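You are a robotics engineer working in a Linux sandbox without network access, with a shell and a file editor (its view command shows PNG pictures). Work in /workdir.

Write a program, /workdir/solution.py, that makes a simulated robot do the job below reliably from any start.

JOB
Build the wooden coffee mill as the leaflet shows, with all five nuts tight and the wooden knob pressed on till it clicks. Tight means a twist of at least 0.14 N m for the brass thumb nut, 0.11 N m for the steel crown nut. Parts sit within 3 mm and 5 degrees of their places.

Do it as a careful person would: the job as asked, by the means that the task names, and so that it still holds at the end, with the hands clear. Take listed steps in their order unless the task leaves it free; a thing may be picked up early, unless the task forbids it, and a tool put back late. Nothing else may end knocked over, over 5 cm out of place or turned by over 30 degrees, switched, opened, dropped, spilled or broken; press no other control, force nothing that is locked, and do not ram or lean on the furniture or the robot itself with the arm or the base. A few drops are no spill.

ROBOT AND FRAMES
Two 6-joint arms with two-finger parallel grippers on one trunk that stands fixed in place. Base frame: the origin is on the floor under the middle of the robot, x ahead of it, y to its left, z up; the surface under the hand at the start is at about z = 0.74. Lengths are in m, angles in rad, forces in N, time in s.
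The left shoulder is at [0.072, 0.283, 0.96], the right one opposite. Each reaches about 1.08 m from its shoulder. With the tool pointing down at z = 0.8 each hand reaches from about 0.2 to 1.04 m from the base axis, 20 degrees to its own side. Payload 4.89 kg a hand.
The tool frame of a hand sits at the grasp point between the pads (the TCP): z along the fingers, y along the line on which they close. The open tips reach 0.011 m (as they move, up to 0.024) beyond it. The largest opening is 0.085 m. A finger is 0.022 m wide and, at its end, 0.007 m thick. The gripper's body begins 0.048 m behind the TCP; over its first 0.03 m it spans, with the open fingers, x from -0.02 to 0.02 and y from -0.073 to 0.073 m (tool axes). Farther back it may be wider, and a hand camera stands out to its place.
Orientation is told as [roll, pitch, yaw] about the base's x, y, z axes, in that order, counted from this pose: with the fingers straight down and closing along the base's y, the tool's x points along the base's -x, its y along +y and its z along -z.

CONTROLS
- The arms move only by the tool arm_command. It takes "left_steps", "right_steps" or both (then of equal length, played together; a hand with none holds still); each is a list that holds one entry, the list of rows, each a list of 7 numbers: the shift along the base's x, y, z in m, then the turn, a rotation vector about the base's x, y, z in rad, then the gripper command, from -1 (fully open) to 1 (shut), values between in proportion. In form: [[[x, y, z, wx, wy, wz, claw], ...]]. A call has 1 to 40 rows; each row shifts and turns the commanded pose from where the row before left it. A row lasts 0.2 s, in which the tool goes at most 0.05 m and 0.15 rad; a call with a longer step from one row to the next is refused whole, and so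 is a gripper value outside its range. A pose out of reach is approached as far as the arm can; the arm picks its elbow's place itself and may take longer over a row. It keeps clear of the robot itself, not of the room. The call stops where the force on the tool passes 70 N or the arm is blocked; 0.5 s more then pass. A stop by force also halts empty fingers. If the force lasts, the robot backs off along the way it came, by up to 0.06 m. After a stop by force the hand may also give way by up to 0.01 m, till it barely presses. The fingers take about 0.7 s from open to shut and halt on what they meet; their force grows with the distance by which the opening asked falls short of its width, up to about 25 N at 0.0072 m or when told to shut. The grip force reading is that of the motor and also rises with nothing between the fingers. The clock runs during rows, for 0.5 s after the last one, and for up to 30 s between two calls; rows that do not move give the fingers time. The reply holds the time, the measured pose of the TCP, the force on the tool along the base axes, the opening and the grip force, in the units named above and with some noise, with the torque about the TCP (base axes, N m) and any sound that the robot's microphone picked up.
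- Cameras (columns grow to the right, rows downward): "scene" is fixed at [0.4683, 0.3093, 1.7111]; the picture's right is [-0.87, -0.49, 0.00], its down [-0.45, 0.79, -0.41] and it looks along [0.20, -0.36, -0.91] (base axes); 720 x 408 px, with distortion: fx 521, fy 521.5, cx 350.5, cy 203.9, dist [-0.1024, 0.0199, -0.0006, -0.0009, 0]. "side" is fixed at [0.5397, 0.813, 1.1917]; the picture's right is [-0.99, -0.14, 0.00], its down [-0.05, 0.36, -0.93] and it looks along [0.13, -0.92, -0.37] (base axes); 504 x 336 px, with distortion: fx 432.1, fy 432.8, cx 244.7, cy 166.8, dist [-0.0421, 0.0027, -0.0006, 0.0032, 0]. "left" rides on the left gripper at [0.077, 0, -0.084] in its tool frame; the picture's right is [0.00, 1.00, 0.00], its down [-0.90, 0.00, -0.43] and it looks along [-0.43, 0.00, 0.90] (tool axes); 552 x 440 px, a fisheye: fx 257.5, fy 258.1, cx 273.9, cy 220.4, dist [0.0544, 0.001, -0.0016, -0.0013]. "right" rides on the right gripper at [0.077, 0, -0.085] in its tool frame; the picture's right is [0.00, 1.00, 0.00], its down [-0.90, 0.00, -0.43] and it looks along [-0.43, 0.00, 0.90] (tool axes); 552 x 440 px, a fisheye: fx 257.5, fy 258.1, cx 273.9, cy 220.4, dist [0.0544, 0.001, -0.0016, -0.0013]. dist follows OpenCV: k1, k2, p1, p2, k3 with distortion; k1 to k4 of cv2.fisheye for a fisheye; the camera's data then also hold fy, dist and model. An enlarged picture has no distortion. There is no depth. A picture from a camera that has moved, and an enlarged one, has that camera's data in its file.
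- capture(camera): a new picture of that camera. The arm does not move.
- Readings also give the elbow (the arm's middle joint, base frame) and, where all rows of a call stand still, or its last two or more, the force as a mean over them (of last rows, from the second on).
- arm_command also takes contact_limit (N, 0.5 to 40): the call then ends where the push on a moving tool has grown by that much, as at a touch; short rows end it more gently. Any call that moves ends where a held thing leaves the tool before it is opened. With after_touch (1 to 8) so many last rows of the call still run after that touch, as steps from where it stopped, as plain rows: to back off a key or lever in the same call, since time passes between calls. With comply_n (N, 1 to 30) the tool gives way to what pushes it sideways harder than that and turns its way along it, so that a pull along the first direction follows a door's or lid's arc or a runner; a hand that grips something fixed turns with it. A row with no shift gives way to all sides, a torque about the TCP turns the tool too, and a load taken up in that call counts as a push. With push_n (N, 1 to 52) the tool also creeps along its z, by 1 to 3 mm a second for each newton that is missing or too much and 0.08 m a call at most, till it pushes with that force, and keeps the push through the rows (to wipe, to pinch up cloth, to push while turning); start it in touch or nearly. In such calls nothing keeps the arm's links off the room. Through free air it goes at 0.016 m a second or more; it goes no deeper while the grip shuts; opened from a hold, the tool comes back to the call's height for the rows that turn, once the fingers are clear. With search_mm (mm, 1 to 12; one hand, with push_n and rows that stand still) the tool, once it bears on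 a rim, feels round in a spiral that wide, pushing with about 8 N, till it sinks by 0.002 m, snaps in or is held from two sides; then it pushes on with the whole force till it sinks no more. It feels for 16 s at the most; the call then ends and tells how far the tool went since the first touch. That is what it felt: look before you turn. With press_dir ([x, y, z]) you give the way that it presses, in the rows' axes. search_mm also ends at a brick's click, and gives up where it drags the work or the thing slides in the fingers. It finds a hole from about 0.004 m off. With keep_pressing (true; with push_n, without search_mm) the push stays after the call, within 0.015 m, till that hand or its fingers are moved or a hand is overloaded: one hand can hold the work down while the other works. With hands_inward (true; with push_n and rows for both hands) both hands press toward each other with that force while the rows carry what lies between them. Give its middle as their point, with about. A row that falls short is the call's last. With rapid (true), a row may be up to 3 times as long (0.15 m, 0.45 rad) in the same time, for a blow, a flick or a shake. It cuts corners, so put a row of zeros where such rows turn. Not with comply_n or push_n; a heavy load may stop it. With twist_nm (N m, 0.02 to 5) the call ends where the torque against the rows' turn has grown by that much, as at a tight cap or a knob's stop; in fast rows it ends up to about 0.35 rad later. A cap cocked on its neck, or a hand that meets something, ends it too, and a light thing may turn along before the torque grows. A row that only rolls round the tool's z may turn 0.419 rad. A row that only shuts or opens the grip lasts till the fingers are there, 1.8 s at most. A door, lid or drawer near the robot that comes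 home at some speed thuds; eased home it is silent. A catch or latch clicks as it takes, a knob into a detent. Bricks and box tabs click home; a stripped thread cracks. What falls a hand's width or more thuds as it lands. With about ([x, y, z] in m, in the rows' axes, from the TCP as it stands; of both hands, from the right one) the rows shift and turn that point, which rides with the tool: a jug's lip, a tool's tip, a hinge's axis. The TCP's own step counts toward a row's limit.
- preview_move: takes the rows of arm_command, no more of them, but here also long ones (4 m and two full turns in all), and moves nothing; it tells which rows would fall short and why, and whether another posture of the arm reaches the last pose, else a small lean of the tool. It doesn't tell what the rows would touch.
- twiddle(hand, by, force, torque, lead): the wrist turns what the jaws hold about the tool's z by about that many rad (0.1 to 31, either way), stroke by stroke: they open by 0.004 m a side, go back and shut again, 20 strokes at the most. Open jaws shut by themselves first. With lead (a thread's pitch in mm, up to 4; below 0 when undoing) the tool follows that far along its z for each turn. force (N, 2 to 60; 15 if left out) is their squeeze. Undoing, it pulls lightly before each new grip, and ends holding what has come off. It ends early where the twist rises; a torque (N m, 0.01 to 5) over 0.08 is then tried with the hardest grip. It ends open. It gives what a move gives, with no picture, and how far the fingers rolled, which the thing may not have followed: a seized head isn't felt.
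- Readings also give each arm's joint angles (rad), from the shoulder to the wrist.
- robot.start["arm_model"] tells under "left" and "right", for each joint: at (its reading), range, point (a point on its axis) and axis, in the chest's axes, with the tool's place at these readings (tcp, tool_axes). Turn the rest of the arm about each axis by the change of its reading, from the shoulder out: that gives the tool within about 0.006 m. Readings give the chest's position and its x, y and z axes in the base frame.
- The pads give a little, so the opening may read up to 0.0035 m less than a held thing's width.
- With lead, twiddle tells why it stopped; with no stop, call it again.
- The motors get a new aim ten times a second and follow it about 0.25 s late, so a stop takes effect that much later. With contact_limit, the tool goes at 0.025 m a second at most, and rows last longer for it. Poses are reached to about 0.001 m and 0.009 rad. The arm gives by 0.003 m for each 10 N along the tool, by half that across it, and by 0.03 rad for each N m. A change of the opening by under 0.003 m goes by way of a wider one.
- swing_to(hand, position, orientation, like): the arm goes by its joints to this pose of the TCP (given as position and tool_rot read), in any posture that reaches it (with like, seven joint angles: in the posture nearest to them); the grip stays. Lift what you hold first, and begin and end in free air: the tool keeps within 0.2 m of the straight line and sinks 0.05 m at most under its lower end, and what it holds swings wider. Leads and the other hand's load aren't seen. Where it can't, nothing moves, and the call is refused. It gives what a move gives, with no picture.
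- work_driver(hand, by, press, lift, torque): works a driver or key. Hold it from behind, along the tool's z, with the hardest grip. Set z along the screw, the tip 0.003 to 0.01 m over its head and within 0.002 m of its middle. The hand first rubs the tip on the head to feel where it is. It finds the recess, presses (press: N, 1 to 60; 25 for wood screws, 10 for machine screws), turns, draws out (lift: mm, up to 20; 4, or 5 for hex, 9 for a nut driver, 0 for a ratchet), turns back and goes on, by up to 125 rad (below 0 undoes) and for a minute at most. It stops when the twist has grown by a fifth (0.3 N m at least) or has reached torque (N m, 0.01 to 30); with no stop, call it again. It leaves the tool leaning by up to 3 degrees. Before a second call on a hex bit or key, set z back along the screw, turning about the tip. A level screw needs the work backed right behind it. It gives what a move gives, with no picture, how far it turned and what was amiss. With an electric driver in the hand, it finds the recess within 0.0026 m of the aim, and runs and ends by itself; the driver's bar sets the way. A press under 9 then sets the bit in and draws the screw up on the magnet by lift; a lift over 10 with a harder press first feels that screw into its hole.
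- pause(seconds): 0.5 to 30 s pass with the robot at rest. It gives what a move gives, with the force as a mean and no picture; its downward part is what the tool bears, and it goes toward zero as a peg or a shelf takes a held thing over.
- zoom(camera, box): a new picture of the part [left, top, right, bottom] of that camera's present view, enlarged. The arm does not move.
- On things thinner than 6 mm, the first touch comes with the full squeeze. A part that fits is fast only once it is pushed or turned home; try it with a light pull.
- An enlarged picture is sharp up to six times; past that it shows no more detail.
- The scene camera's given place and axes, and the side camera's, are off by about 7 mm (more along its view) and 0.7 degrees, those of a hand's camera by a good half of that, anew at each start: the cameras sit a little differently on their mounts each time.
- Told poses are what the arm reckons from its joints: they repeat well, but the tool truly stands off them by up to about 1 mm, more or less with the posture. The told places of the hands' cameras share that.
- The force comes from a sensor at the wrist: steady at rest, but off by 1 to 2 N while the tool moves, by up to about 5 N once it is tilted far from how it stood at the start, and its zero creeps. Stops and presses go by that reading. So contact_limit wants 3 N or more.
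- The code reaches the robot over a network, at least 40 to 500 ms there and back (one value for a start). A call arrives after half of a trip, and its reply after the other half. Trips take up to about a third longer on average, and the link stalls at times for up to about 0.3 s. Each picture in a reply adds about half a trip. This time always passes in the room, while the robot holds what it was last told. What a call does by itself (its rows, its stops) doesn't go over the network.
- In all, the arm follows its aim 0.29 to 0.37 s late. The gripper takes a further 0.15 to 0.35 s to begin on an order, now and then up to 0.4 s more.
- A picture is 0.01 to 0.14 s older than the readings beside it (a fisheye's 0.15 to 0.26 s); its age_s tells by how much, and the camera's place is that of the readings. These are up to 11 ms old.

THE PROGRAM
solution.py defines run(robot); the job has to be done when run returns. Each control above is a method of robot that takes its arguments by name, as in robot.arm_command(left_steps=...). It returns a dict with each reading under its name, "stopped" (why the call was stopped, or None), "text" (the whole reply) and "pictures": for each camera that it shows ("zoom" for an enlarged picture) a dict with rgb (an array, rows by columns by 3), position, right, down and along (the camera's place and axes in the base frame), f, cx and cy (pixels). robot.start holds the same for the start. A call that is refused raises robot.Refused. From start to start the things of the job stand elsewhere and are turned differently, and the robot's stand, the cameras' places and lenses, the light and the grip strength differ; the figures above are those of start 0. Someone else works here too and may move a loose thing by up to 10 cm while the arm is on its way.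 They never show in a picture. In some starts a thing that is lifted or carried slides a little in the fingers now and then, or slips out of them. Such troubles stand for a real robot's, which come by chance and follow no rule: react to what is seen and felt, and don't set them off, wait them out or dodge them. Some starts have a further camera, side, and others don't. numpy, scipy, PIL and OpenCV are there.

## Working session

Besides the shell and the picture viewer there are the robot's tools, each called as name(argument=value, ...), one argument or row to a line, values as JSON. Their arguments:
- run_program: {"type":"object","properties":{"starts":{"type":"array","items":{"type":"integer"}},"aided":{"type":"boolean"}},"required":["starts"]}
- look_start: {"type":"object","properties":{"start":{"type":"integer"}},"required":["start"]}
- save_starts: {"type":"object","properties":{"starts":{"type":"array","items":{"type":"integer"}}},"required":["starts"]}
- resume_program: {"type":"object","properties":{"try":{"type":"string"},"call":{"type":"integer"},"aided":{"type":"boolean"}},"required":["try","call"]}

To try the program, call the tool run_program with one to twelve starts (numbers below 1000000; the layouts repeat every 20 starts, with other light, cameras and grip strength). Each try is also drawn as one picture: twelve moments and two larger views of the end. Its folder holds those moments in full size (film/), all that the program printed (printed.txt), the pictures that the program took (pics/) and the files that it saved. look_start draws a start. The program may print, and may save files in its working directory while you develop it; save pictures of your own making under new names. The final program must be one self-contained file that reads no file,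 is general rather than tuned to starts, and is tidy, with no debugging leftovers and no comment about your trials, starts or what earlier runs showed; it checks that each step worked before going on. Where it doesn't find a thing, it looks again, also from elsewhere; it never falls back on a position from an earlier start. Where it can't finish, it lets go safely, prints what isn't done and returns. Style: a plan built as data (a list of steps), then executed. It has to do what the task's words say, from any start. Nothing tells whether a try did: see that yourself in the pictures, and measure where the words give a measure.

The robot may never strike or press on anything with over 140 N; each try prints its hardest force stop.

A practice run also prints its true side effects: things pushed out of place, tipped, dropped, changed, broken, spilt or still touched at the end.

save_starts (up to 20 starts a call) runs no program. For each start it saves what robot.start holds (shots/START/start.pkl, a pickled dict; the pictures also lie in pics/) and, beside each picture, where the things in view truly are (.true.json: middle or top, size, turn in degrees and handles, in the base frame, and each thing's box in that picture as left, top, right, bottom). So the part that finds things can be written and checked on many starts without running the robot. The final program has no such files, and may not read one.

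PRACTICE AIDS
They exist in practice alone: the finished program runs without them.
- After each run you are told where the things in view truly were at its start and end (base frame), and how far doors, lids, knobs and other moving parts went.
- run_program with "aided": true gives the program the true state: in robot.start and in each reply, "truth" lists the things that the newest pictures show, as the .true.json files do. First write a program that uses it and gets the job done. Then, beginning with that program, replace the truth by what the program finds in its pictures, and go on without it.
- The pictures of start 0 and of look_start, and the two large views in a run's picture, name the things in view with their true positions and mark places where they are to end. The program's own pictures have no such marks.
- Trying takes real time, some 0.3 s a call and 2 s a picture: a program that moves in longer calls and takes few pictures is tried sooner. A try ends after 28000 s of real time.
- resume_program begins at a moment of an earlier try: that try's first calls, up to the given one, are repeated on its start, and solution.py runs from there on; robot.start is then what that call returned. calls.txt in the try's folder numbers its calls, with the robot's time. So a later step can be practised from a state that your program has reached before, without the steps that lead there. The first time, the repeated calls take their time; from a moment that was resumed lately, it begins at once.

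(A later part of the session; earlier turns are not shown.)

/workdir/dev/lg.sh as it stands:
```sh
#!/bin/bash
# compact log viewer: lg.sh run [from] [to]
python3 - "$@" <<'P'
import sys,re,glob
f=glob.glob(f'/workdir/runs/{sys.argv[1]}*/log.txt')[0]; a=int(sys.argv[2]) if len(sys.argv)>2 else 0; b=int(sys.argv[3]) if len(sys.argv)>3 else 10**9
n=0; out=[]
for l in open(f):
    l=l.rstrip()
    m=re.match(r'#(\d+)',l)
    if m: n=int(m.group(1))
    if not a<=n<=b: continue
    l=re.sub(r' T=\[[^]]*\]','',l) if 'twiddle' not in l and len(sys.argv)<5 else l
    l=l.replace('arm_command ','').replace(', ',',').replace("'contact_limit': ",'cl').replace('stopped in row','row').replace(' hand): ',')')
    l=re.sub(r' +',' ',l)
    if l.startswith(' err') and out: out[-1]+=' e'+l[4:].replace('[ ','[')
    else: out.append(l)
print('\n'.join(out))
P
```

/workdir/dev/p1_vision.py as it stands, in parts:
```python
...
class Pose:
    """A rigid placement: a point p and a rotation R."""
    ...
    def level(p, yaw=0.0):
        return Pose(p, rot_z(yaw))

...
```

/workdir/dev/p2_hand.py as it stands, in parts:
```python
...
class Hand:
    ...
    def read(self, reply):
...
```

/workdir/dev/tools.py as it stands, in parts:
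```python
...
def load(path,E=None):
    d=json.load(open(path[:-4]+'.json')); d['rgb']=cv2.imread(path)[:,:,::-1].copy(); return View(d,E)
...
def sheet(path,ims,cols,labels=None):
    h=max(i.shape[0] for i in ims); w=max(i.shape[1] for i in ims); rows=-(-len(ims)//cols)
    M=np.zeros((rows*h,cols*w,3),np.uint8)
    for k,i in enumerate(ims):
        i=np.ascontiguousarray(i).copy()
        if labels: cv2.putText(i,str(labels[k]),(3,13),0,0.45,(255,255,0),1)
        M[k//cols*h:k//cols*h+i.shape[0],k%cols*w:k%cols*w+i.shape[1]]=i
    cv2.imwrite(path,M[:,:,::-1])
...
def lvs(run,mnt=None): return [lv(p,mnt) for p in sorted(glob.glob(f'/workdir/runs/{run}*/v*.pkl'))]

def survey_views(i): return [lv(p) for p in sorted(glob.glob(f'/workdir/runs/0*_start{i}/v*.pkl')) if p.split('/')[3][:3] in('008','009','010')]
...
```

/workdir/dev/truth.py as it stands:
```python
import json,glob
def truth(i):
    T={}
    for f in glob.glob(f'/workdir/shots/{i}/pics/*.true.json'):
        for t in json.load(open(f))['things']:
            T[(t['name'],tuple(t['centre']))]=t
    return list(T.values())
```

View /workdir/my/m.png

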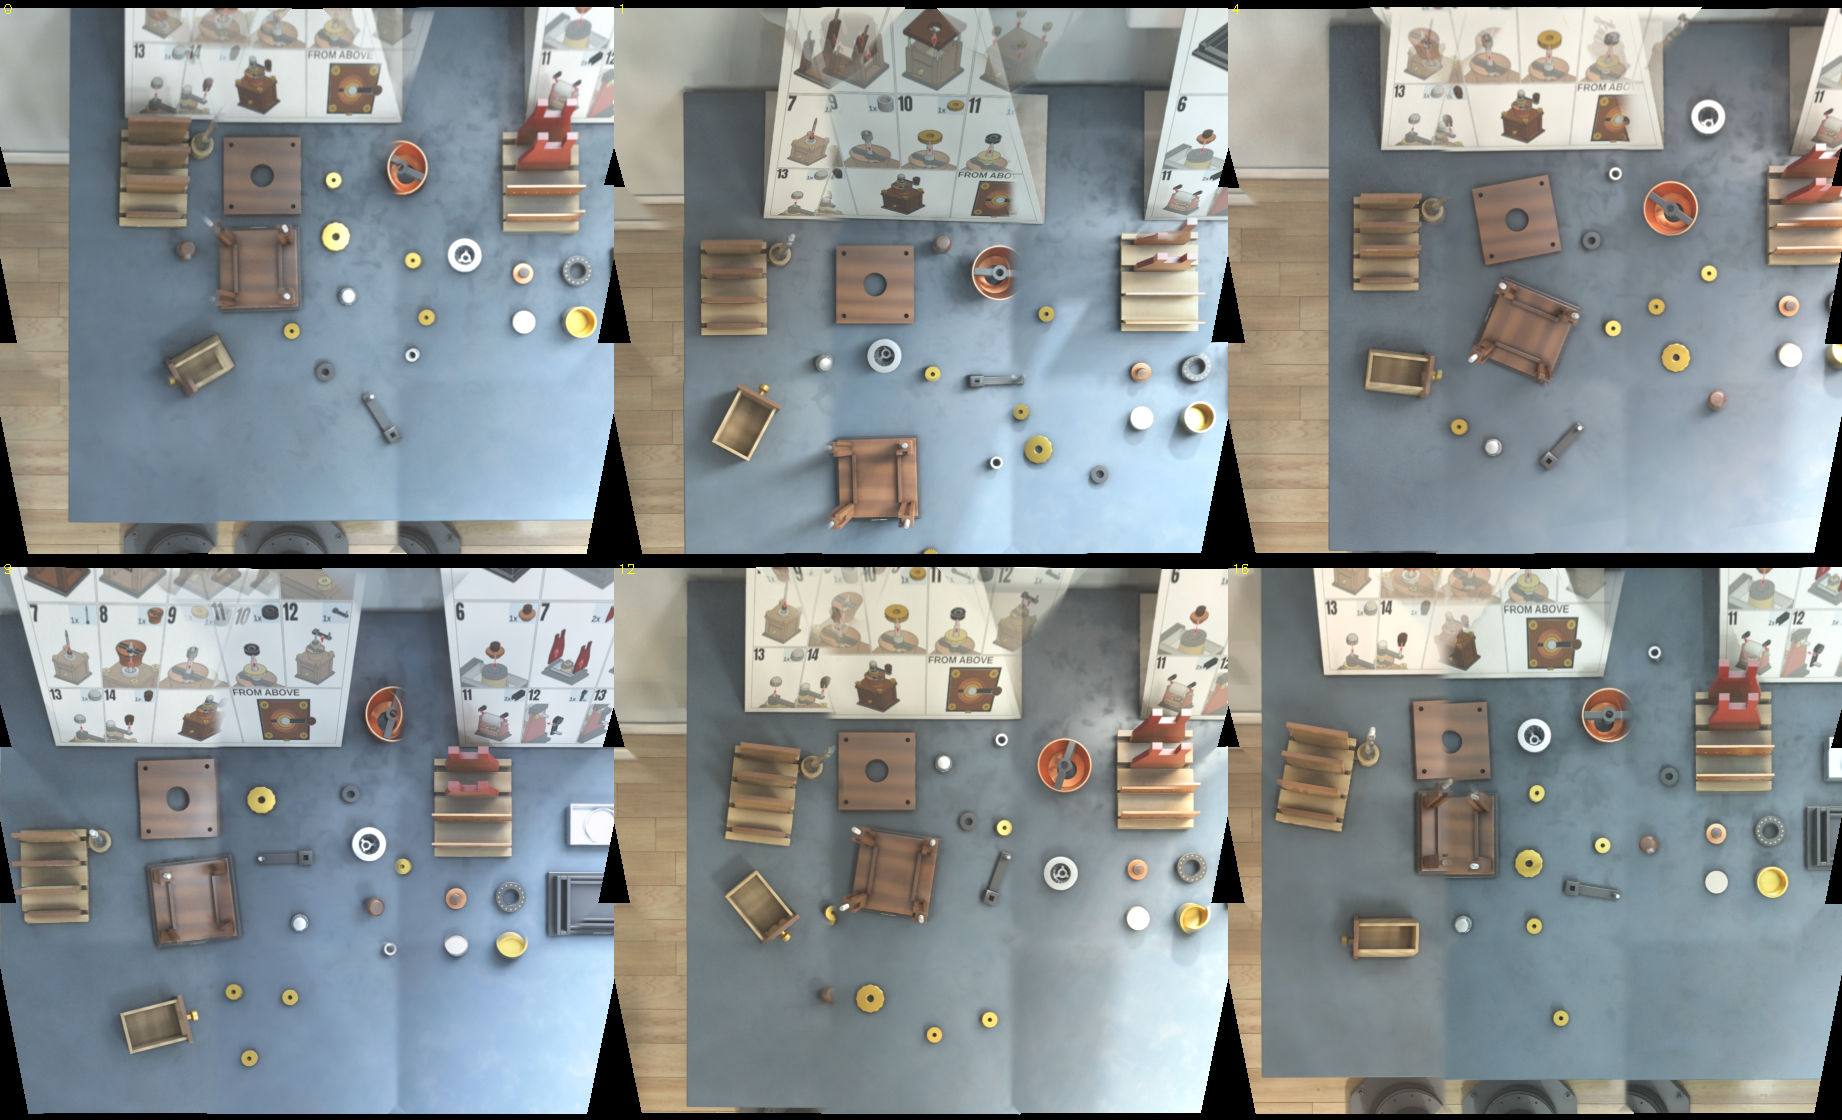

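```bash
cd /workdir; grep -h twiddle runs/*/log.txt | cut -c1-420; echo; grep -h truth runs/019*/log.txt | head -12; grep -h "frame\|measure" runs/01[2-4]*/log.txt | grep -v "^#" | head -30; cat dev/x3.py; cat > my/a.py <<'E'
exec(open('/workdir/dev/tools.py').read())
for i in range(20):
    T=truth(i); f=[t for t in T if t['name']=='mill frame']
    print(i,len(T),[(t['centre'][:2],t['yaw'],t['foot_top_z'][0]) for t in f], pickle.load(open(f'shots/{i}/start.pkl','rb'))['left_position'],pickle.load(open(f'shots/{i}/start.pkl','rb'))['right_position'])
for r in ('012','013','014'): print(r,[(v.n,v.d['tag']) for v in lvs(r)])
E
python3 my/a.py
```

```text
#229 nut t=428.9 (80.4s) twiddle left {'by': 31, 'force': 15, 'torque': 0.2, 'lead': 1.0} p=[0.6717, 0.0555, 0.8664] r=[0.011, -0.012, -2.962] F=[-0.61, 0.91, 0.31] T=[-0.07, -0.03, 0.0] w=0.034 g=0.1  fingers rolled: 18.675 | strokes: 7
#231 nut t=490.4 (76.1s) twiddle left {'by': 31, 'force': 15, 'torque': 0.2, 'lead': 1.0} p=[0.672, 0.0552, 0.8648] r=[0.003, -0.014, -2.957] F=[0.21, 0.35, 0.68] T=[-0.07, 0.05, -0.01] w=0.0335 g=0.1  fingers rolled: 15.708 | strokes: 6
#233 nut t=525.7 (53.5s) twiddle left {'by': 31, 'force': 15, 'torque': 0.2, 'lead': 1.0} p=[0.671, 0.0552, 0.8645] r=[-0.005, 0.007, -0.239] F=[0.07, 0.55, 0.04] T=[-0.06, 0.01, -0.01] w=0.0315 g=0.0 STOP the twist at the wrist rose to the torque asked for fingers rolled: 4.119 | strokes: 4 | stopped: the twist at the wrist rose to the torque asked for
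#408 crown t=740.7 (159.1s) twiddle right {'by': 31, 'force': 15, 'torque': 0.16, 'lead': 1.0} p=[0.7139, 0.0102, 0.946] r=[0.002, -0.011, -2.272] F=[0.22, -0.57, -0.25] T=[0.1, 0.07, 0.0] w=0.0355 g=0.1  fingers rolled: 16.406 | strokes: 6
#454 spin t=805.6 (47.3s) twiddle right {'by': 6, 'force': 15, 'torque': 0.16, 'lead': 1.0} p=[0.7131, 0.0103, 0.9395] r=[-0.01, 0.004, -0.682] F=[0.22, -0.52, -0.32] T=[0.02, 0.07, -0.01] w=0.0355 g=0.2 STOP the twist at the wrist rose to the torque asked for fingers rolled: 0.349 | strokes: 2 | stopped: the twist at the wrist rose to the torque asked for

   truth burr spindle [0.712, 0.009, 0.871] -89.0 2 [0.816, 0.926]
   truth mill crank arm [0.711, 0.041, 0.914] 92.0 3 [0.899, 0.929]
   truth burr spindle [0.713, 0.009, 0.871] -43.0 1 [0.816, 0.925]
   truth mill crank arm [0.69, 0.032, 0.914] 134.0 2 [0.899, 0.929]
   truth steel crown nut [0.712, 0.009, 0.923] 56.0 1 [0.915, 0.932]
   truth burr spindle [0.712, 0.009, 0.871] -89.0 2 [0.816, 0.926]
   truth mill crank arm [0.709, 0.041, 0.914] 95.0 3 [0.899, 0.929]
   truth burr spindle [0.713, 0.008, 0.871] -88.0 1 [0.816, 0.926]
   truth copper bean hopper [0.712, 0.008, 0.854] 94.0 0 [0.834, 0.874]
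   truth mill crank arm [0.71, 0.04, 0.914] 95.0 3 [0.899, 0.929]
   truth mill frame [0.714, 0.008, 0.794] 94.0 0 [0.74, 0.848]
   truth burr spindle [0.713, 0.008, 0.871] -88.0 1 [0.816, 0.926]
   measure drawer score 0.75 sup 0.39 [0.5713 0.1099 0.74  ] -150.39
   frame [0.719  0.0101 0.7373] 91.32 sup 0.64
   truth mill frame [0.719, 0.01, 0.794] 91.0 0 [0.74, 0.848]
   truth mill frame [0.719, 0.01, 0.794] 91.0 0 [0.74, 0.848]
   measure wall panel score 0.75 sup 0.7 [0.8328 0.1744 0.746 ] -91.14
   frame [0.7188 0.0096 0.7376] 91.3 sup 0.78
   truth mill frame [0.719, 0.01, 0.794] 91.0 0 [0.74, 0.848]
   truth mill frame [0.719, 0.01, 0.794] 91.0 0 [0.74, 0.848]
   measure wall panel score 0.76 sup 0.75 [0.8688 0.1739 0.746 ] -91.14
   frame [0.7185 0.0101 0.7376] 91.43 sup 0.79
   truth mill frame [0.719, 0.01, 0.794] 91.0 0 [0.74, 0.848]
   truth mill frame [0.719, 0.01, 0.794] 91.0 0 [0.74, 0.848]
   measure wall panel score 0.65 sup 0.49 [0.9113 0.1694 0.746 ] -91.19
   measure wall panel score 0.63 sup 0.63 [0.9052 0.1729 0.746 ] -90.81
   measure wall panel score 0.69 sup 0.46 [0.9111 0.1691 0.746 ] -91.12
   frame [0.7183 0.0096 0.7378] 91.39 sup 0.8
   truth mill frame [0.713, 0.006, 0.794] 85.0 0 [0.74, 0.848]
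   truth mill frame [0.713, 0.006, 0.794] 85.0 0 [0.74, 0.848]
   frame [0.7185 0.0095 0.7398] 91.4 sup 0.8
   truth mill frame [0.719, 0.01, 0.794] 91.0 0 [0.74, 0.848]
   frame [0.7192 0.0097 0.7399] 91.41 sup 0.75
   truth mill frame [0.719, 0.01, 0.794] 91.0 0 [0.74, 0.848]
   measure top plate score 0.96 sup 0.82 [0.8566 0.0048 0.74  ] 0.05
   measure top plate score 0.96 sup 0.86 [0.8568 0.0048 0.74  ] 0.09
   measure top plate score 0.96 sup 0.86 [0.8568 0.0049 0.74  ] 0.08
   frame [0.7186 0.0098 0.74  ] 91.33 sup 0.75
   truth mill frame [0.719, 0.01, 0.794] 91.0 0 [0.74, 0.848]
   measure thumb nut score 1.0 sup 0.72 [ 0.6267 -0.0387  0.74  ] 0.0
   measure top plate score 0.97 sup 0.92 [0.8575 0.0068 0.74  ] 0.06
   measure top plate score 0.97 sup 0.96 [0.8578 0.0066 0.74  ] 0.07
def run(robot):
    robot=Spy(robot)
    S=load_state(robot,'/workdir/runs/012_start0/state_0123_panel2.pkl'); L,R=S['L'],S['R']
    frame=S['frame']
    rack=Pose.level([0.851,0.175,0.74],math.radians(-91))
    for K,slot,side,z,tipz in ((PANEL,3,3,0.014,0.051),(RAIL,0,0,0.058,0.0135)):
        TAG[0]=f'panel{slot}'
        p=rack*Pose([0,SLOTS[slot],0.006])
        L.move(L.camera_at([*p.p[:2],0.975],rack.yaw)); v=L.look(box_around(p.p+UP*K.height,0.05))
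        p,s=fit_outline([v],K.outline,p,(0.003,0.003,0,0,0,0.05),(0.002,0.0012,0.0007,0.0005)); note(p.p,s)
        held=pick(L,p,0.006,tipz,0,0.02,lift=0.15)
        seat=Pose.level([0,0,0],side*math.pi/2)*Pose([0,-0.045,z])
        if abs(wrap((frame*seat).yaw))>2: seat=seat*Pose.level([0,0,0],math.pi)
        frame=measure_frame(L,frame,(frame*seat).yaw,height=0.29)
        place(L,frame*seat,held,0.083-z,0.014); truths(robot,'panel','frame','rail')
        save_state(S,robot,TAG[0])
    TAG[0]='plate'
    p=measure(L,PLATE,Pose.level([0.858,0.005,0.74],0),yaw=-1.57,reach=0.005)
    held=pick(L,p,0.0435,0.002,0,0.058,at=(0,0.0352),lift=0.15); truths(robot,'plate')
    seat=Pose.level([0,0,0.083],-math.pi/2)
    frame=measure_frame(L,frame,(frame*seat).yaw,height=0.26)
    place(L,frame*seat,held,0.025,0.056); truths(robot,'plate','frame')
    S['frame']=frame
    save_state(S,robot,TAG[0])
    TAG[0]='nut'
    p=measure(L,NUT,Pose([0.627,-0.04,0.74]),yaw=1.57)
    held=pick(L,p,0.022,0.004,0,0.034,lift=0.14)
    stud=frame*Pose([0.046,0.046,0.108])
    L.move(L.camera_at(stud.p+UP*0.13,0)); v=L.look(box_around(stud.p,0.012))
    q,s=fit_outline([v],circle(0.003,-0.001),stud,(0.003,0.003,0,0,0,0)); note('stud',stud.p,q.p,s)
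    place(L,Pose(q.p),held,0.0,0.03,over=0.003,release=False)
    save_state(S,robot,TAG[0])
    for k in range(3):
        L.read(robot.twiddle(hand='left',by=31,force=15,torque=0.2,lead=1.0)); L.aim=L.pose; shot(L,0.03,-0.015); truths(robot,'nut')
        note(L.reply['text'][-600:])
0 16 [([0.719, 0.01], 91.0, 0.74)] [0.6406, 0.3364, 1.0942] [0.6238, -0.314, 1.0277]
1 16 [([0.403, 0.008], -89.0, 0.74)] [0.6117, 0.1986, 1.0333] [0.7041, -0.344, 0.9976]
2 16 [([0.586, 0.056], -97.0, 0.74)] [0.578, 0.2745, 1.083] [0.5154, -0.2211, 1.0518]
3 16 [([0.57, -0.083], -90.0, 0.74)] [0.5478, 0.1205, 1.058] [0.5524, -0.367, 1.0747]
4 16 [([0.627, -0.043], 157.0, 0.74)] [0.584, 0.1996, 1.0205] [0.5731, -0.2982, 1.0396]
5 16 [([0.582, -0.018], 69.0, 0.74)] [0.5809, 0.298, 1.0462] [0.5995, -0.2271, 1.0487]
6 16 [([0.597, 0.007], 110.0, 0.74)] [0.5289, 0.1864, 1.0509] [0.5607, -0.2683, 1.0014]
7 16 [([0.578, -0.004], -83.0, 0.74)] [0.5574, 0.3271, 1.0132] [0.5274, -0.1913, 1.0361]
8 16 [([0.432, -0.049], 92.0, 0.74)] [0.5315, 0.1772, 1.0471] [0.5342, -0.3673, 1.0756]
9 16 [([0.607, 0.106], -83.0, 0.74)] [0.5983, 0.43, 1.0664] [0.632, -0.2079, 1.0435]
10 16 [([0.564, -0.012], 7.0, 0.74)] [0.6651, 0.3209, 1.0431] [0.5661, -0.2769, 1.023]
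11 16 [([0.645, 0.064], -111.0, 0.74)] [0.5097, 0.2328, 1.098] [0.6632, -0.2074, 1.0272]
12 16 [([0.656, -0.022], -99.0, 0.74)] [0.5142, 0.2234, 1.1001] [0.6567, -0.2209, 1.0213]
13 16 [([0.448, 0.137], 86.0, 0.74)] [0.5984, 0.4289, 1.0598] [0.6078, -0.1473, 0.9996]
14 16 [([0.534, -0.051], -82.0, 0.74)] [0.5135, 0.2248, 1.0954] [0.6454, -0.2797, 1.0502]
15 16 [([0.549, 0.049], -30.0, 0.74)] [0.6022, 0.3235, 1.0625] [0.5409, -0.1497, 1.0217]
16 16 [([0.709, 0.055], -90.0, 0.74)] [0.5656, 0.2835, 1.0827] [0.6602, -0.2828, 1.076]
17 16 [([0.475, -0.067], -128.0, 0.74)] [0.5316, 0.1779, 1.0667] [0.6597, -0.4571, 1.0047]
18 16 [([0.662, -0.058], -92.0, 0.74)] [0.5032, 0.2467, 1.0955] [0.6856, -0.2909, 1.057]
19 16 [([0.516, 0.017], -92.0, 0.74)] [0.5252, 0.1953, 1.0002] [0.5282, -0.1858, 1.0434]
012 [(72, 'drawer'), (75, 'drawer'), (77, 'drawer'), (79, 'drawer'), (81, 'drawer'), (83, 'drawer'), (86, 'drawer'), (89, 'panel1'), (92, 'panel1'), (94, 'panel1'), (96, 'panel1'), (98, 'panel1'), (100, 'panel1'), (102, 'panel1'), (106, 'panel1'), (109, 'panel2'), (112, 'panel2'), (114, 'panel2'), (116, 'panel2'), (118, 'panel2'), (123, 'panel2'), (126, 'panel3'), (128, 'panel3'), (130, 'panel3'), (133, 'panel3'), (135, 'panel3'), (137, 'panel3'), (139, 'panel3'), (141, 'panel3'), (143, 'panel3'), (147, 'panel3')]
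013 [(125, 'panel3'), (130, 'panel3'), (133, 'panel3'), (135, 'panel3'), (143, 'panel3'), (146, 'panel3'), (149, 'panel3'), (151, 'panel0'), (156, 'panel0'), (159, 'panel0'), (161, 'panel0'), (169, 'panel0'), (172, 'panel0'), (175, 'panel0'), (177, 'plate'), (179, 'plate'), (181, 'plate'), (186, 'plate'), (189, 'plate'), (191, 'plate'), (199, 'plate'), (202, 'plate'), (205, 'plate'), (207, 'nut'), (212, 'nut'), (215, 'nut'), (217, 'nut'), (225, 'nut'), (228, 'nut'), (230, 'nut'), (232, 'nut'), (234, 'nut')]
014 [(179, 'plate'), (181, 'plate'), (183, 'plate'), (188, 'plate'), (191, 'plate'), (193, 'plate'), (201, 'plate'), (203, 'plate'), (205, 'plate'), (208, 'plate'), (211, 'burr'), (216, 'burr'), (219, 'burr'), (221, 'burr'), (226, 'burr'), (228, 'burr'), (230, 'burr'), (233, 'burr'), (236, 'spindle'), (241, 'spindle'), (244, 'spindle'), (246, 'spindle'), (251, 'spindle'), (254, 'spindle'), (257, 'spindle'), (259, 'spindle'), (260, 'spindle'), (262, 'spindle')]
```

```bash
cd /workdir; cat > my/a.py <<'E'
exec(open('/workdir/dev/tools.py').read())
V={('012',v.n):v for v in lvs('012')}; V.update({('014',v.n):v for v in lvs('014')}); V.update({('013',v.n):v for v in lvs('013')})
F=Pose.level([0.719,0.0098,0.74],math.radians(91.3))
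ims=[];lab=[]
for k in (('012',79),('012',98),('012',116),('013',161),('014',193)):
    v=V[k]; im=v.rgb[::-1,::-1].astype(float); im=255*(im/max(120,np.percentile(im,99.5)))**0.7
    ims.append(cv2.resize(np.clip(im,0,255).astype(np.uint8),(600,600),interpolation=cv2.INTER_AREA)); lab.append(k)
sheet('my/m.png',ims,3,lab)
E
python3 my/a.py; dev/lg.sh 013 216 234 T | cut -c1-200
```

```text
#216 nut t=352.1 (3.2s) left p=[0.7453,0.0529,0.8988] r=[0.0,-0.002,0.002] F=[-0.9,0.3,0.2] T=[-0.05,-0.1,0.0] w=0.022 g=25.0 e [-0.7 -0.2 0. 0. -2. 2. ]
 stud [0.6715 0.0547 0.848 ] [0.6715 0.0547 0.848 ] 0.9972959773054884
#218 nut t=354.1 (2.7s) left p=[0.6704,0.0544,0.8989] r=[0.0,-0.002,0.002] F=[-0.2,0.5,0.3] T=[-0.07,-0.03,0.0] w=0.022 g=24.4 e [-0.8 -0.3 0.1 0. -2. 2. ]
#219 nut t=355.5 (2.0s) left p=[0.6707,0.0543,0.8846] r=[0.0,-0.002,0.002] F=[0.1,0.2,0.3] T=[-0.03,0.04,-0.03] w=0.022 g=24.9 e [-0.5 -0.4 0.2 0. -2. 2. ]
#220 nut t=356.9 (1.8s) left p=[0.671,0.0544,0.8797] r=[0.0,-0.002,0.002] F=[0.0,0.4,0.2] T=[-0.07,0.0,0.0] w=0.022 g=24.3 e [-0.6 -0.7 0.5 0. -2. 2. ]
#221 nut t=358.3 (1.9s) left p=[0.6716,0.0549,0.8789] r=[0.0,-0.002,0.002] F=[-0.5,0.6,0.3] T=[-0.08,-0.05,-0.01] w=0.022 g=24.5 e [0.3 -0.1 -0.2 0. -2. 2. ]
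#222 nut t=359.7 (2.0s) left p=[0.6709,0.0544,0.88] r=[0.0,-0.002,0.002] F=[-0.4,0.3,0.3] T=[-0.06,-0.07,0.01] w=0.022 g=24.4 e [0.2 -0.1 0.1 0. -2. 2. ]
#223 nut t=361.1 (1.4s) left p=[0.6705,0.0552,0.8789] r=[0.0,-0.002,0.002] F=[-0.3,0.3,0.5] T=[-0.06,-0.03,-0.01] w=0.022 g=25.0 e [-0.9 0.2 0.1 0. -2. 2. ]
#224 nut t=362.4 (2.5s) left p=[0.6715,0.0549,0.8794] r=[0.0,-0.002,0.002] F=[0.1,1.1,0.2] T=[-0.15,0.02,0.0] w=0.022 g=24.5 e [-0.3 0.7 -0.5 0. -2. 2. ]
 settled 4 [ 0.65 -0.52 0.5 ] [-0. 0. -0.]
#226 nut t=364.8 (2.8s) left {cl4} p=[0.6716,0.0547,0.8696] r=[0.0,-0.002,0.002] F=[-0.2,0.6,0.7] T=[-0.1,-0.02,0.0] w=0.022 g=24.8 e [0.4 0. 0.2 0. -2. 2. ]
#227 nut t=365.7 (1.4s) left {cl6} p=[0.6716,0.0547,0.8696] r=[0.0,-0.002,0.002] F=[-0.13,0.57,0.81] T=[-0.06,-0.02,-0.01] w=0.022 g=25.3 e [0.4 0. 0.2 0. -2. 2. ]
 depth [ 0.0004 0. -0.0068]
#229 nut t=428.9 (80.4s) twiddle left {'by': 31,'force': 15,'torque': 0.2,'lead': 1.0} p=[0.6717,0.0555,0.8664] r=[0.011,-0.012,-2.962] F=[-0.61,0.91,0.31] T=[-0.07,-0.03,0.0] w=0.034 g=0.1 fingers ro
 truth brass thumb nut [0.647,-0.241,0.746] 93.0 0 [0.74,0.753]
 truth brass thumb nut [0.85,-0.101,0.746] 143.0 0 [0.74,0.753]
 .034
left_grasp_force: 0.1
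left_joint angles: [0.344,0.649,0.0,1.426,2.07,1.557,-2.618]
left_elbow: [0.2999,0.327,1.2981]
right_position: [0.5502,-0.4193,1.05]
right_tool_rot: [0.002,0.002,-0.002]
right_contact_force: [0.6,-0.3,-0.2]
right_mean force: [0.5,-0.38,-0.19]
right_torque: [0.05,0.1,0.0]
right_opening: 0.0853
right_grasp_force: 0.1
right_joint angles: [-0.276,-0.021,0.0,1.831,1.808,1.569,-0.274]
right_elbow: [0.053,-0.411,1.385]
chest position: [-0.0,0.0,0.96]
chest axes: [[1.0,0.0,0.0],[0.0,1.0,0.0],[0.0,0.0,1.0]]
fingers rolled: 18.675
strokes: 7
#231 nut t=490.4 (76.1s) twiddle left {'by': 31,'force': 15,'torque': 0.2,'lead': 1.0} p=[0.672,0.0552,0.8648] r=[0.003,-0.014,-2.957] F=[0.21,0.35,0.68] T=[-0.07,0.05,-0.01] w=0.0335 g=0.1 fingers ro
 truth brass thumb nut [0.647,-0.241,0.746] 93.0 0 [0.74,0.753]
 truth brass thumb nut [0.85,-0.101,0.746] 143.0 0 [0.74,0.753]
 35
left_grasp_force: 0.1
left_joint angles: [0.344,0.654,0.0,1.421,2.065,1.56,-2.611]
left_elbow: [0.301,0.3261,1.2969]
right_position: [0.5502,-0.4193,1.05]
right_tool_rot: [0.002,0.002,-0.002]
right_contact_force: [0.5,-0.3,-0.2]
right_mean force: [0.3,-0.34,-0.1]
right_torque: [0.05,0.07,-0.01]
right_opening: 0.0853
right_grasp_force: 0.1
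right_joint angles: [-0.276,-0.021,0.0,1.831,1.808,1.569,-0.274]
right_elbow: [0.053,-0.411,1.385]
chest position: [-0.0,0.0,0.96]
chest axes: [[1.0,0.0,0.0],[0.0,1.0,0.0],[0.0,0.0,1.0]]
fingers rolled: 15.708
strokes: 6
#233 nut t=525.7 (53.5s) twiddle left {'by': 31,'force': 15,'torque': 0.2,'lead': 1.0} p=[0.671,0.0552,0.8645] r=[-0.005,0.007,-0.239] F=[0.07,0.55,0.04] T=[-0.06,0.01,-0.01] w=0.0315 g=0.0 STOP the t
 truth brass thumb nut [0.647,-0.241,0.746] 93.0 0 [0.74,0.753]
 truth brass thumb nut [0.85,-0.101,0.746] 143.0 0 [0.74,0.753]
 0.0,1.428,2.073,1.564,0.108]
left_elbow: [0.3001,0.3261,1.2981]
right_position: [0.5502,-0.4194,1.05]
right_tool_rot: [0.002,0.002,-0.002]
right_contact_force: [0.0,-0.6,-0.7]
right_mean force: [0.11,-0.67,-0.52]
right_torque: [0.1,0.0,0.0]
right_opening: 0.0853
right_grasp_force: 0.1
right_joint angles: [-0.276,-0.021,0.0,1.831,1.808,1.569,-0.274]
right_elbow: [0.053,-0.411,1.385]
chest position: [-0.0,0.0,0.96]
chest axes: [[1.0,0.0,0.0],[0.0,1.0,0.0],[0.0,0.0,1.0]]
fingers rolled: 4.119
strokes: 4
stopped: the twist at the wrist rose to the torque asked for
```

View /workdir/my/m.png

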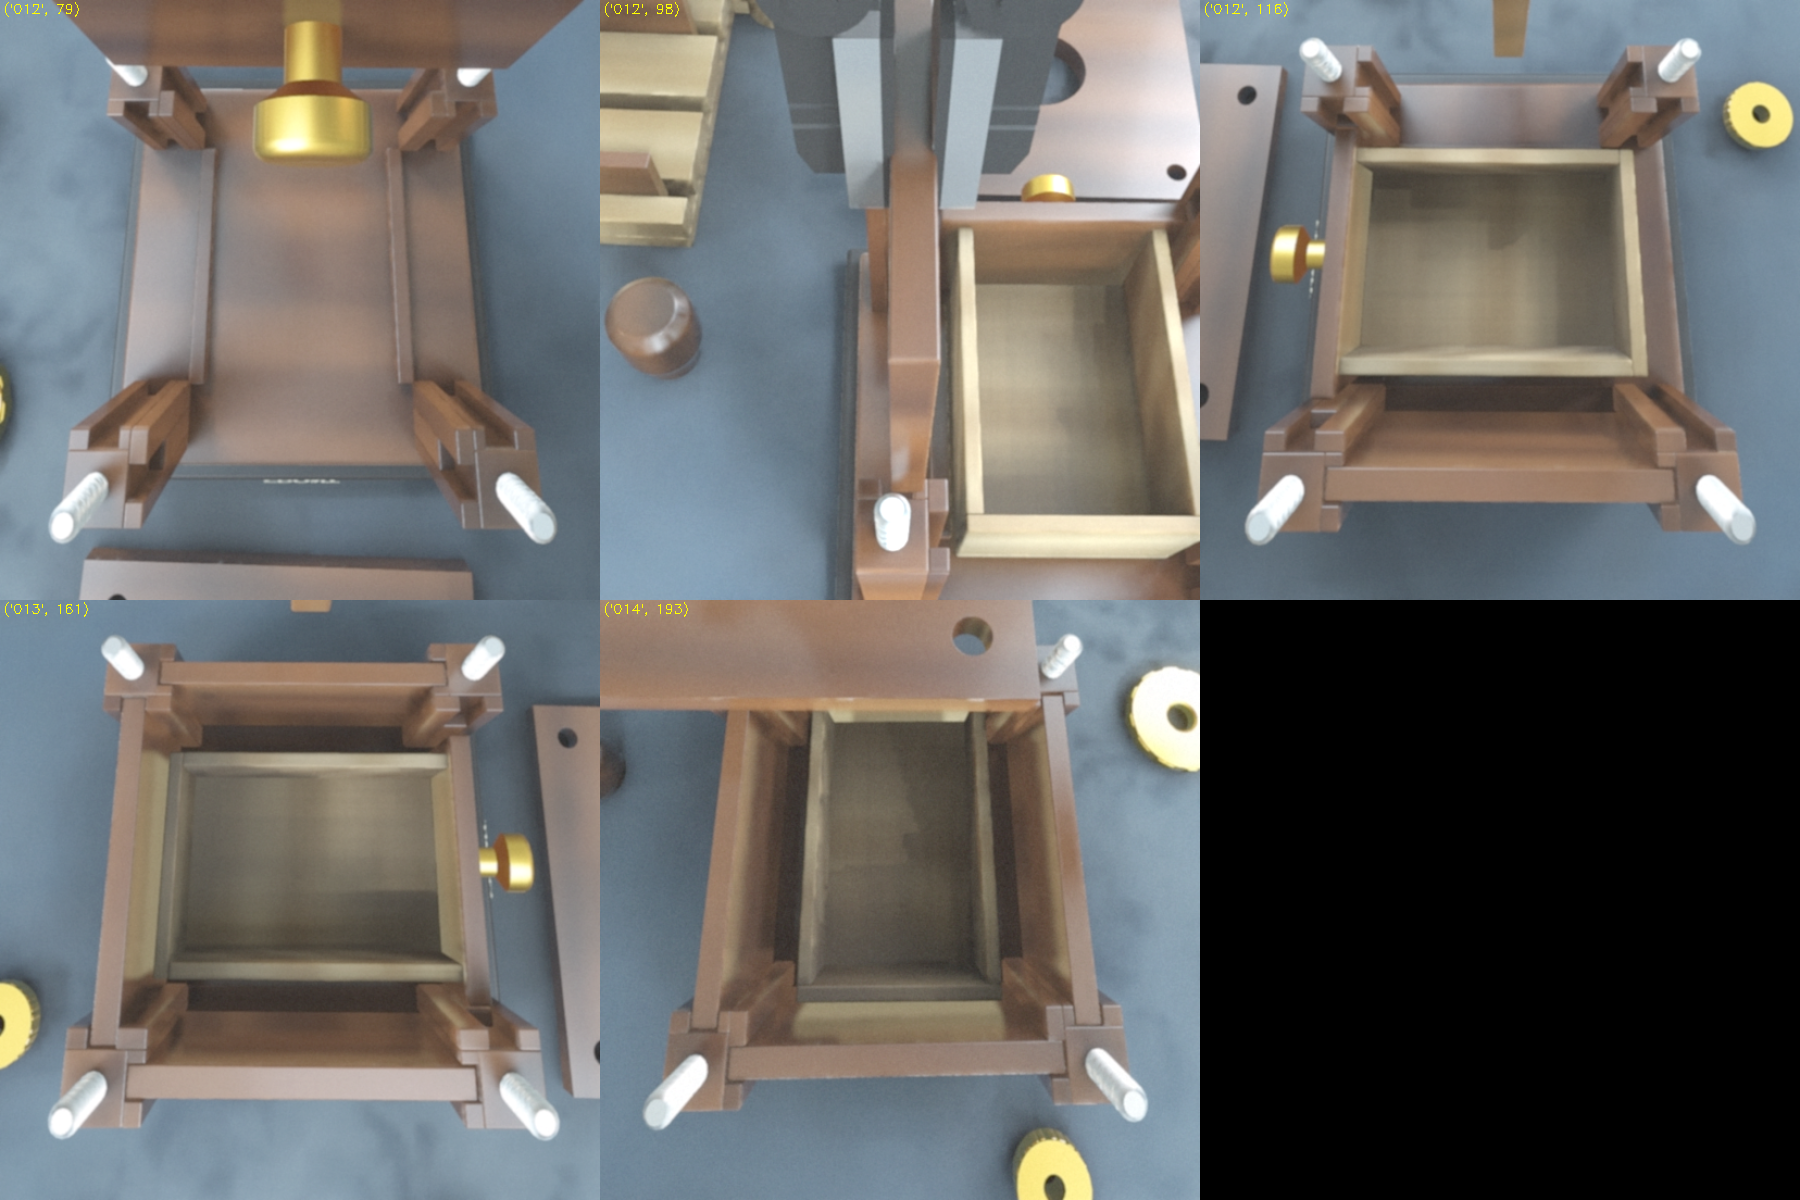

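```bash
cd /workdir; dev/lg.sh 019 482 510 | grep -v "truth\|depth" | cut -c1-170 | awk 'NR<=8 || NR%3==0'; echo; dev/lg.sh 020 | grep -v "^ *\(truth\|left_\|right_\)" | cut -c1-190 | head -14; grep truth runs/020*/log.txt | tail -5; grep truth runs/018*/log.txt | tail -3; python3 - <<'E'
exec(open('/workdir/dev/tools.py').read())
for r,n in (('012',79),('017',306),('014',193)):
    v=[v for v in lvs(r) if v.n==n][0]; print(v.rgb.shape,v.f)
print([(v.rgb.shape,round(v.f)) for v in survey_views(0)])
E
```

```text
#482 knob t=850.5 (2.5s) left p=[0.7058,0.0729,0.9975] r=[0.007,0.002,0.002] F=[-0.2,1.0,0.7] w=0.0255 g=24.8 e [-0.5 0.1 0.1 7. 2. 2. ]
#483 knob t=851.9 (2.0s) left p=[0.706,0.0733,0.969] r=[0.007,0.002,0.002] F=[0.1,1.0,0.4] w=0.0255 g=25.0 e [-0.3 0.5 -0.1 7. 2. 2. ]
#484 knob t=853.3 (2.0s) left p=[0.7064,0.0717,0.9687] r=[0.007,0.002,0.002] F=[0.0,1.4,0.2] w=0.0255 g=24.9 e [-0. -0.8 -0.4 7. 2. 2. ]
#485 knob t=854.7 (1.9s) left p=[0.7064,0.073,0.9697] r=[0.007,0.002,0.002] F=[-0.1,1.2,0.2] w=0.0255 g=24.9 e [-0. 0.1 0.6 7. 2. 2. ]
#486 knob t=856.1 (1.4s) left p=[0.7065,0.0727,0.9688] r=[0.007,0.002,0.002] F=[0.1,0.9,0.6] w=0.0255 g=24.8 e [0.1 -0. -0.3 7. 2. 2. ]
 settled [0.8,0.88,0.42,0.2] [0.007,0.002,0.002]
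#488 knob t=859.1 (5.5s) left {cl4} p=[0.707,0.0727,0.9569] r=[0.007,0.002,0.002] F=[0.2,1.1,0.5] w=0.0255 g=24.9 STOP row 10 (left)touch e [0. 0. 0. 0. 0. 0.]
#490 knob t=860.8 (3.9s) left p=[0.7059,0.0724,0.9557] r=[0.009,0.002,0.002] F=[-0.15,1.46,0.76] w=0.0255 g=24.7 e [-1.1 -0.3 0. 2. 0. -0. ]
#491 knob t=862.2 (4.7s) left p=[0.7059,0.0727,0.9549] r=[0.009,0.002,0.002] F=[-0.13,0.8,0.59] w=0.0255 g=24.6 e [-1.1 0. 0.4 2. 0. -0. ]
#496 knob t=867.0 (4.4s) left p=[0.706,0.0727,0.9506] r=[0.007,0.002,0.002] F=[-0.19,0.84,0.67] w=0.0255 g=24.6 e [-1. 0. -0.3 0. 0. 0. ]
#500 knob t=871.5 (5.1s) left p=[0.7062,0.0725,0.9472] r=[0.009,0.002,0.002] F=[-0.61,1.29,0.92] w=0.0255 g=25.7 e [-0.8 -0.2 -0.1 2. 0. -0. ]
#505 knob t=876.3 (6.7s) left p=[0.7059,0.0726,0.9431] r=[0.007,0.002,0.002] F=[-0.04,1.12,0.97] w=0.0255 g=24.7 e [-1.1 -0.1 -0.6 0. 0. 0. ]
#509 knob t=880.9 (1.1s) left p=[0.7061,0.0721,0.9924] r=[0.007,0.002,0.002] F=[-0.1,0.6,0.8] w=0.0345 g=0.1 e [-0.9 -0.6 -0.1 0. 0. 0. ]

#508 press t=879.3 (4.9s) left p=[0.7065,0.073,0.9417] r=[0.007,0.0,0.002] F=[-0.7,2.08,2.63] w=0.0255 g=25.2 e [0.7 0.3 0.4 0. -2. -0. ]
#510 press t=881.0 (6.7s) left p=[0.7064,0.0726,0.9411] r=[0.002,0.0,0.002] F=[-0.73,1.75,3.8] w=0.0255 g=24.2 heard: snap e [0.6 -0.1 1. -5. -2. 0. ]
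#512 press t=882.7 (5.0s) left p=[0.7065,0.0724,0.941] r=[0.0,0.0,0.002] F=[-0.56,1.6,5.04] w=0.0255 g=24.4 e [0.7 -0.3 2.1 -7. -2. 0. ]
#514 press t=884.4 (6.9s) left p=[0.7067,0.0725,0.9401] r=[0.002,0.0,0.002] F=[-0.75,2.36,6.42] w=0.026 g=24.7 e [0.9 -0.2 2.4 -5. -2. 0. ]
#516 press t=886.1 (5.1s) left p=[0.7069,0.0727,0.9396] r=[0.0,-0.002,0.002] F=[-1.07,2.96,7.84] w=0.026 g=24.6 e [1.1 0. 3.1 -7. -4. -0. ]
#518 press t=887.8 (6.2s) left p=[0.7068,0.073,0.939] r=[0.0,-0.003,0.002] F=[-0.18,3.99,9.85] w=0.026 g=25.1 e [1. 0.3 3.7 -7. -5. -0. ]
#520 press t=889.5 (5.2s) left p=[0.7067,0.0731,0.9387] r=[0.0,-0.003,0.004] F=[-0.13,4.46,10.36] w=0.026 g=25.0 e [0.9 0.4 4.6 -7. -5. 2. ]
#522 press t=891.2 (4.6s) left p=[0.707,0.074,0.9378] r=[0.0,-0.002,0.0] F=[-1.38,4.56,11.11] w=0.026 g=25.4 e [1.2 1.3 4.9 -7. -4. -2. ]
#524 press t=893.0 (4.4s) left p=[0.7072,0.0737,0.9376] r=[0.002,-0.002,0.002] F=[-1.35,6.18,12.5] w=0.026 g=24.5 e [1.4 1. 5.9 -5. -4. 0. ]
#526 press t=894.6 (4.7s) left p=[0.7075,0.074,0.9369] r=[0.002,-0.003,0.0] F=[-1.41,6.49,14.27] w=0.026 g=24.9 e [1.7 1.3 6.4 -5. -5. -2. ]
#528 press t=896.4 (4.8s) left p=[0.7074,0.074,0.9364] r=[0.004,-0.005,0.002] F=[-0.9,7.89,15.96] w=0.026 g=24.9 e [1.6 1.3 7.1 -3. -7. -0. ]
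#530 press t=898.0 (4.3s) left p=[0.7072,0.0741,0.9356] r=[0.004,-0.005,0.004] F=[-0.62,8.36,16.74] w=0.026 g=25.4 e [1.4 1.4 7.5 -3. -7. 2. ]
#532 press t=899.8 (5.0s) left p=[0.7075,0.0746,0.9347] r=[0.005,-0.005,0.004] F=[-0.98,8.53,17.57] w=0.026 g=24.8 e [1.7 1.9 7.8 -2. -7. 2. ]
#534 press t=901.5 (4.6s) left p=[0.7071,0.0748,0.9339] r=[0.004,-0.005,0.004] F=[-0.84,8.24,17.92] w=0.026 g=25.0 e [1.3 2.1 8.2 -3. -7. 2. ]
 ['stopped', 'text', 'time', 'left_position', 'left_tool_rot', 'left_contact_force', 'left_mean force', 'left_torque', 'left_opening', 'left_grasp_force', 'left_joint angles', 'left_elbow', 'right_position', 'right_tool_rot', 'right_contact_force', 'right_mean force', 'right_torque', 'right_opening', 'right_grasp_force', 'right_joint angles', 'right_elbow', "left joints allow a turn about the tool's z of", 'chest position', 'chest axes', 'truth', 'pictures']
   truth mill frame [0.714, 0.008, 0.794] 94.0 0 [0.74, 0.848]
   truth burr spindle [0.713, 0.007, 0.871] -86.0 2 [0.816, 0.926]
   truth copper bean hopper [0.713, 0.007, 0.854] 94.0 0 [0.834, 0.874]
   truth mill crank arm [0.71, 0.04, 0.913] 94.0 4 [0.898, 0.929]
   truth mill crank arm [0.711, 0.041, 0.914] 93.0 3 [0.899, 0.929]
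   truth burr spindle [0.713, 0.009, 0.871] -99.0 2 [0.816, 0.926]
   truth mill crank arm [0.712, 0.041, 0.914] 91.0 2 [0.9, 0.929]
(552, 552, 3) 655.9
(552, 552, 3) 1519.3
(552, 552, 3) 563.3
[((552, 552, 3), 590), ((552, 552, 3), 606), ((552, 552, 3), 648), ((552, 552, 3), 596), ((552, 552, 3), 607), ((552, 552, 3), 646), ((552, 552, 3), 646), ((552, 552, 3), 610), ((552, 552, 3), 590)]
```

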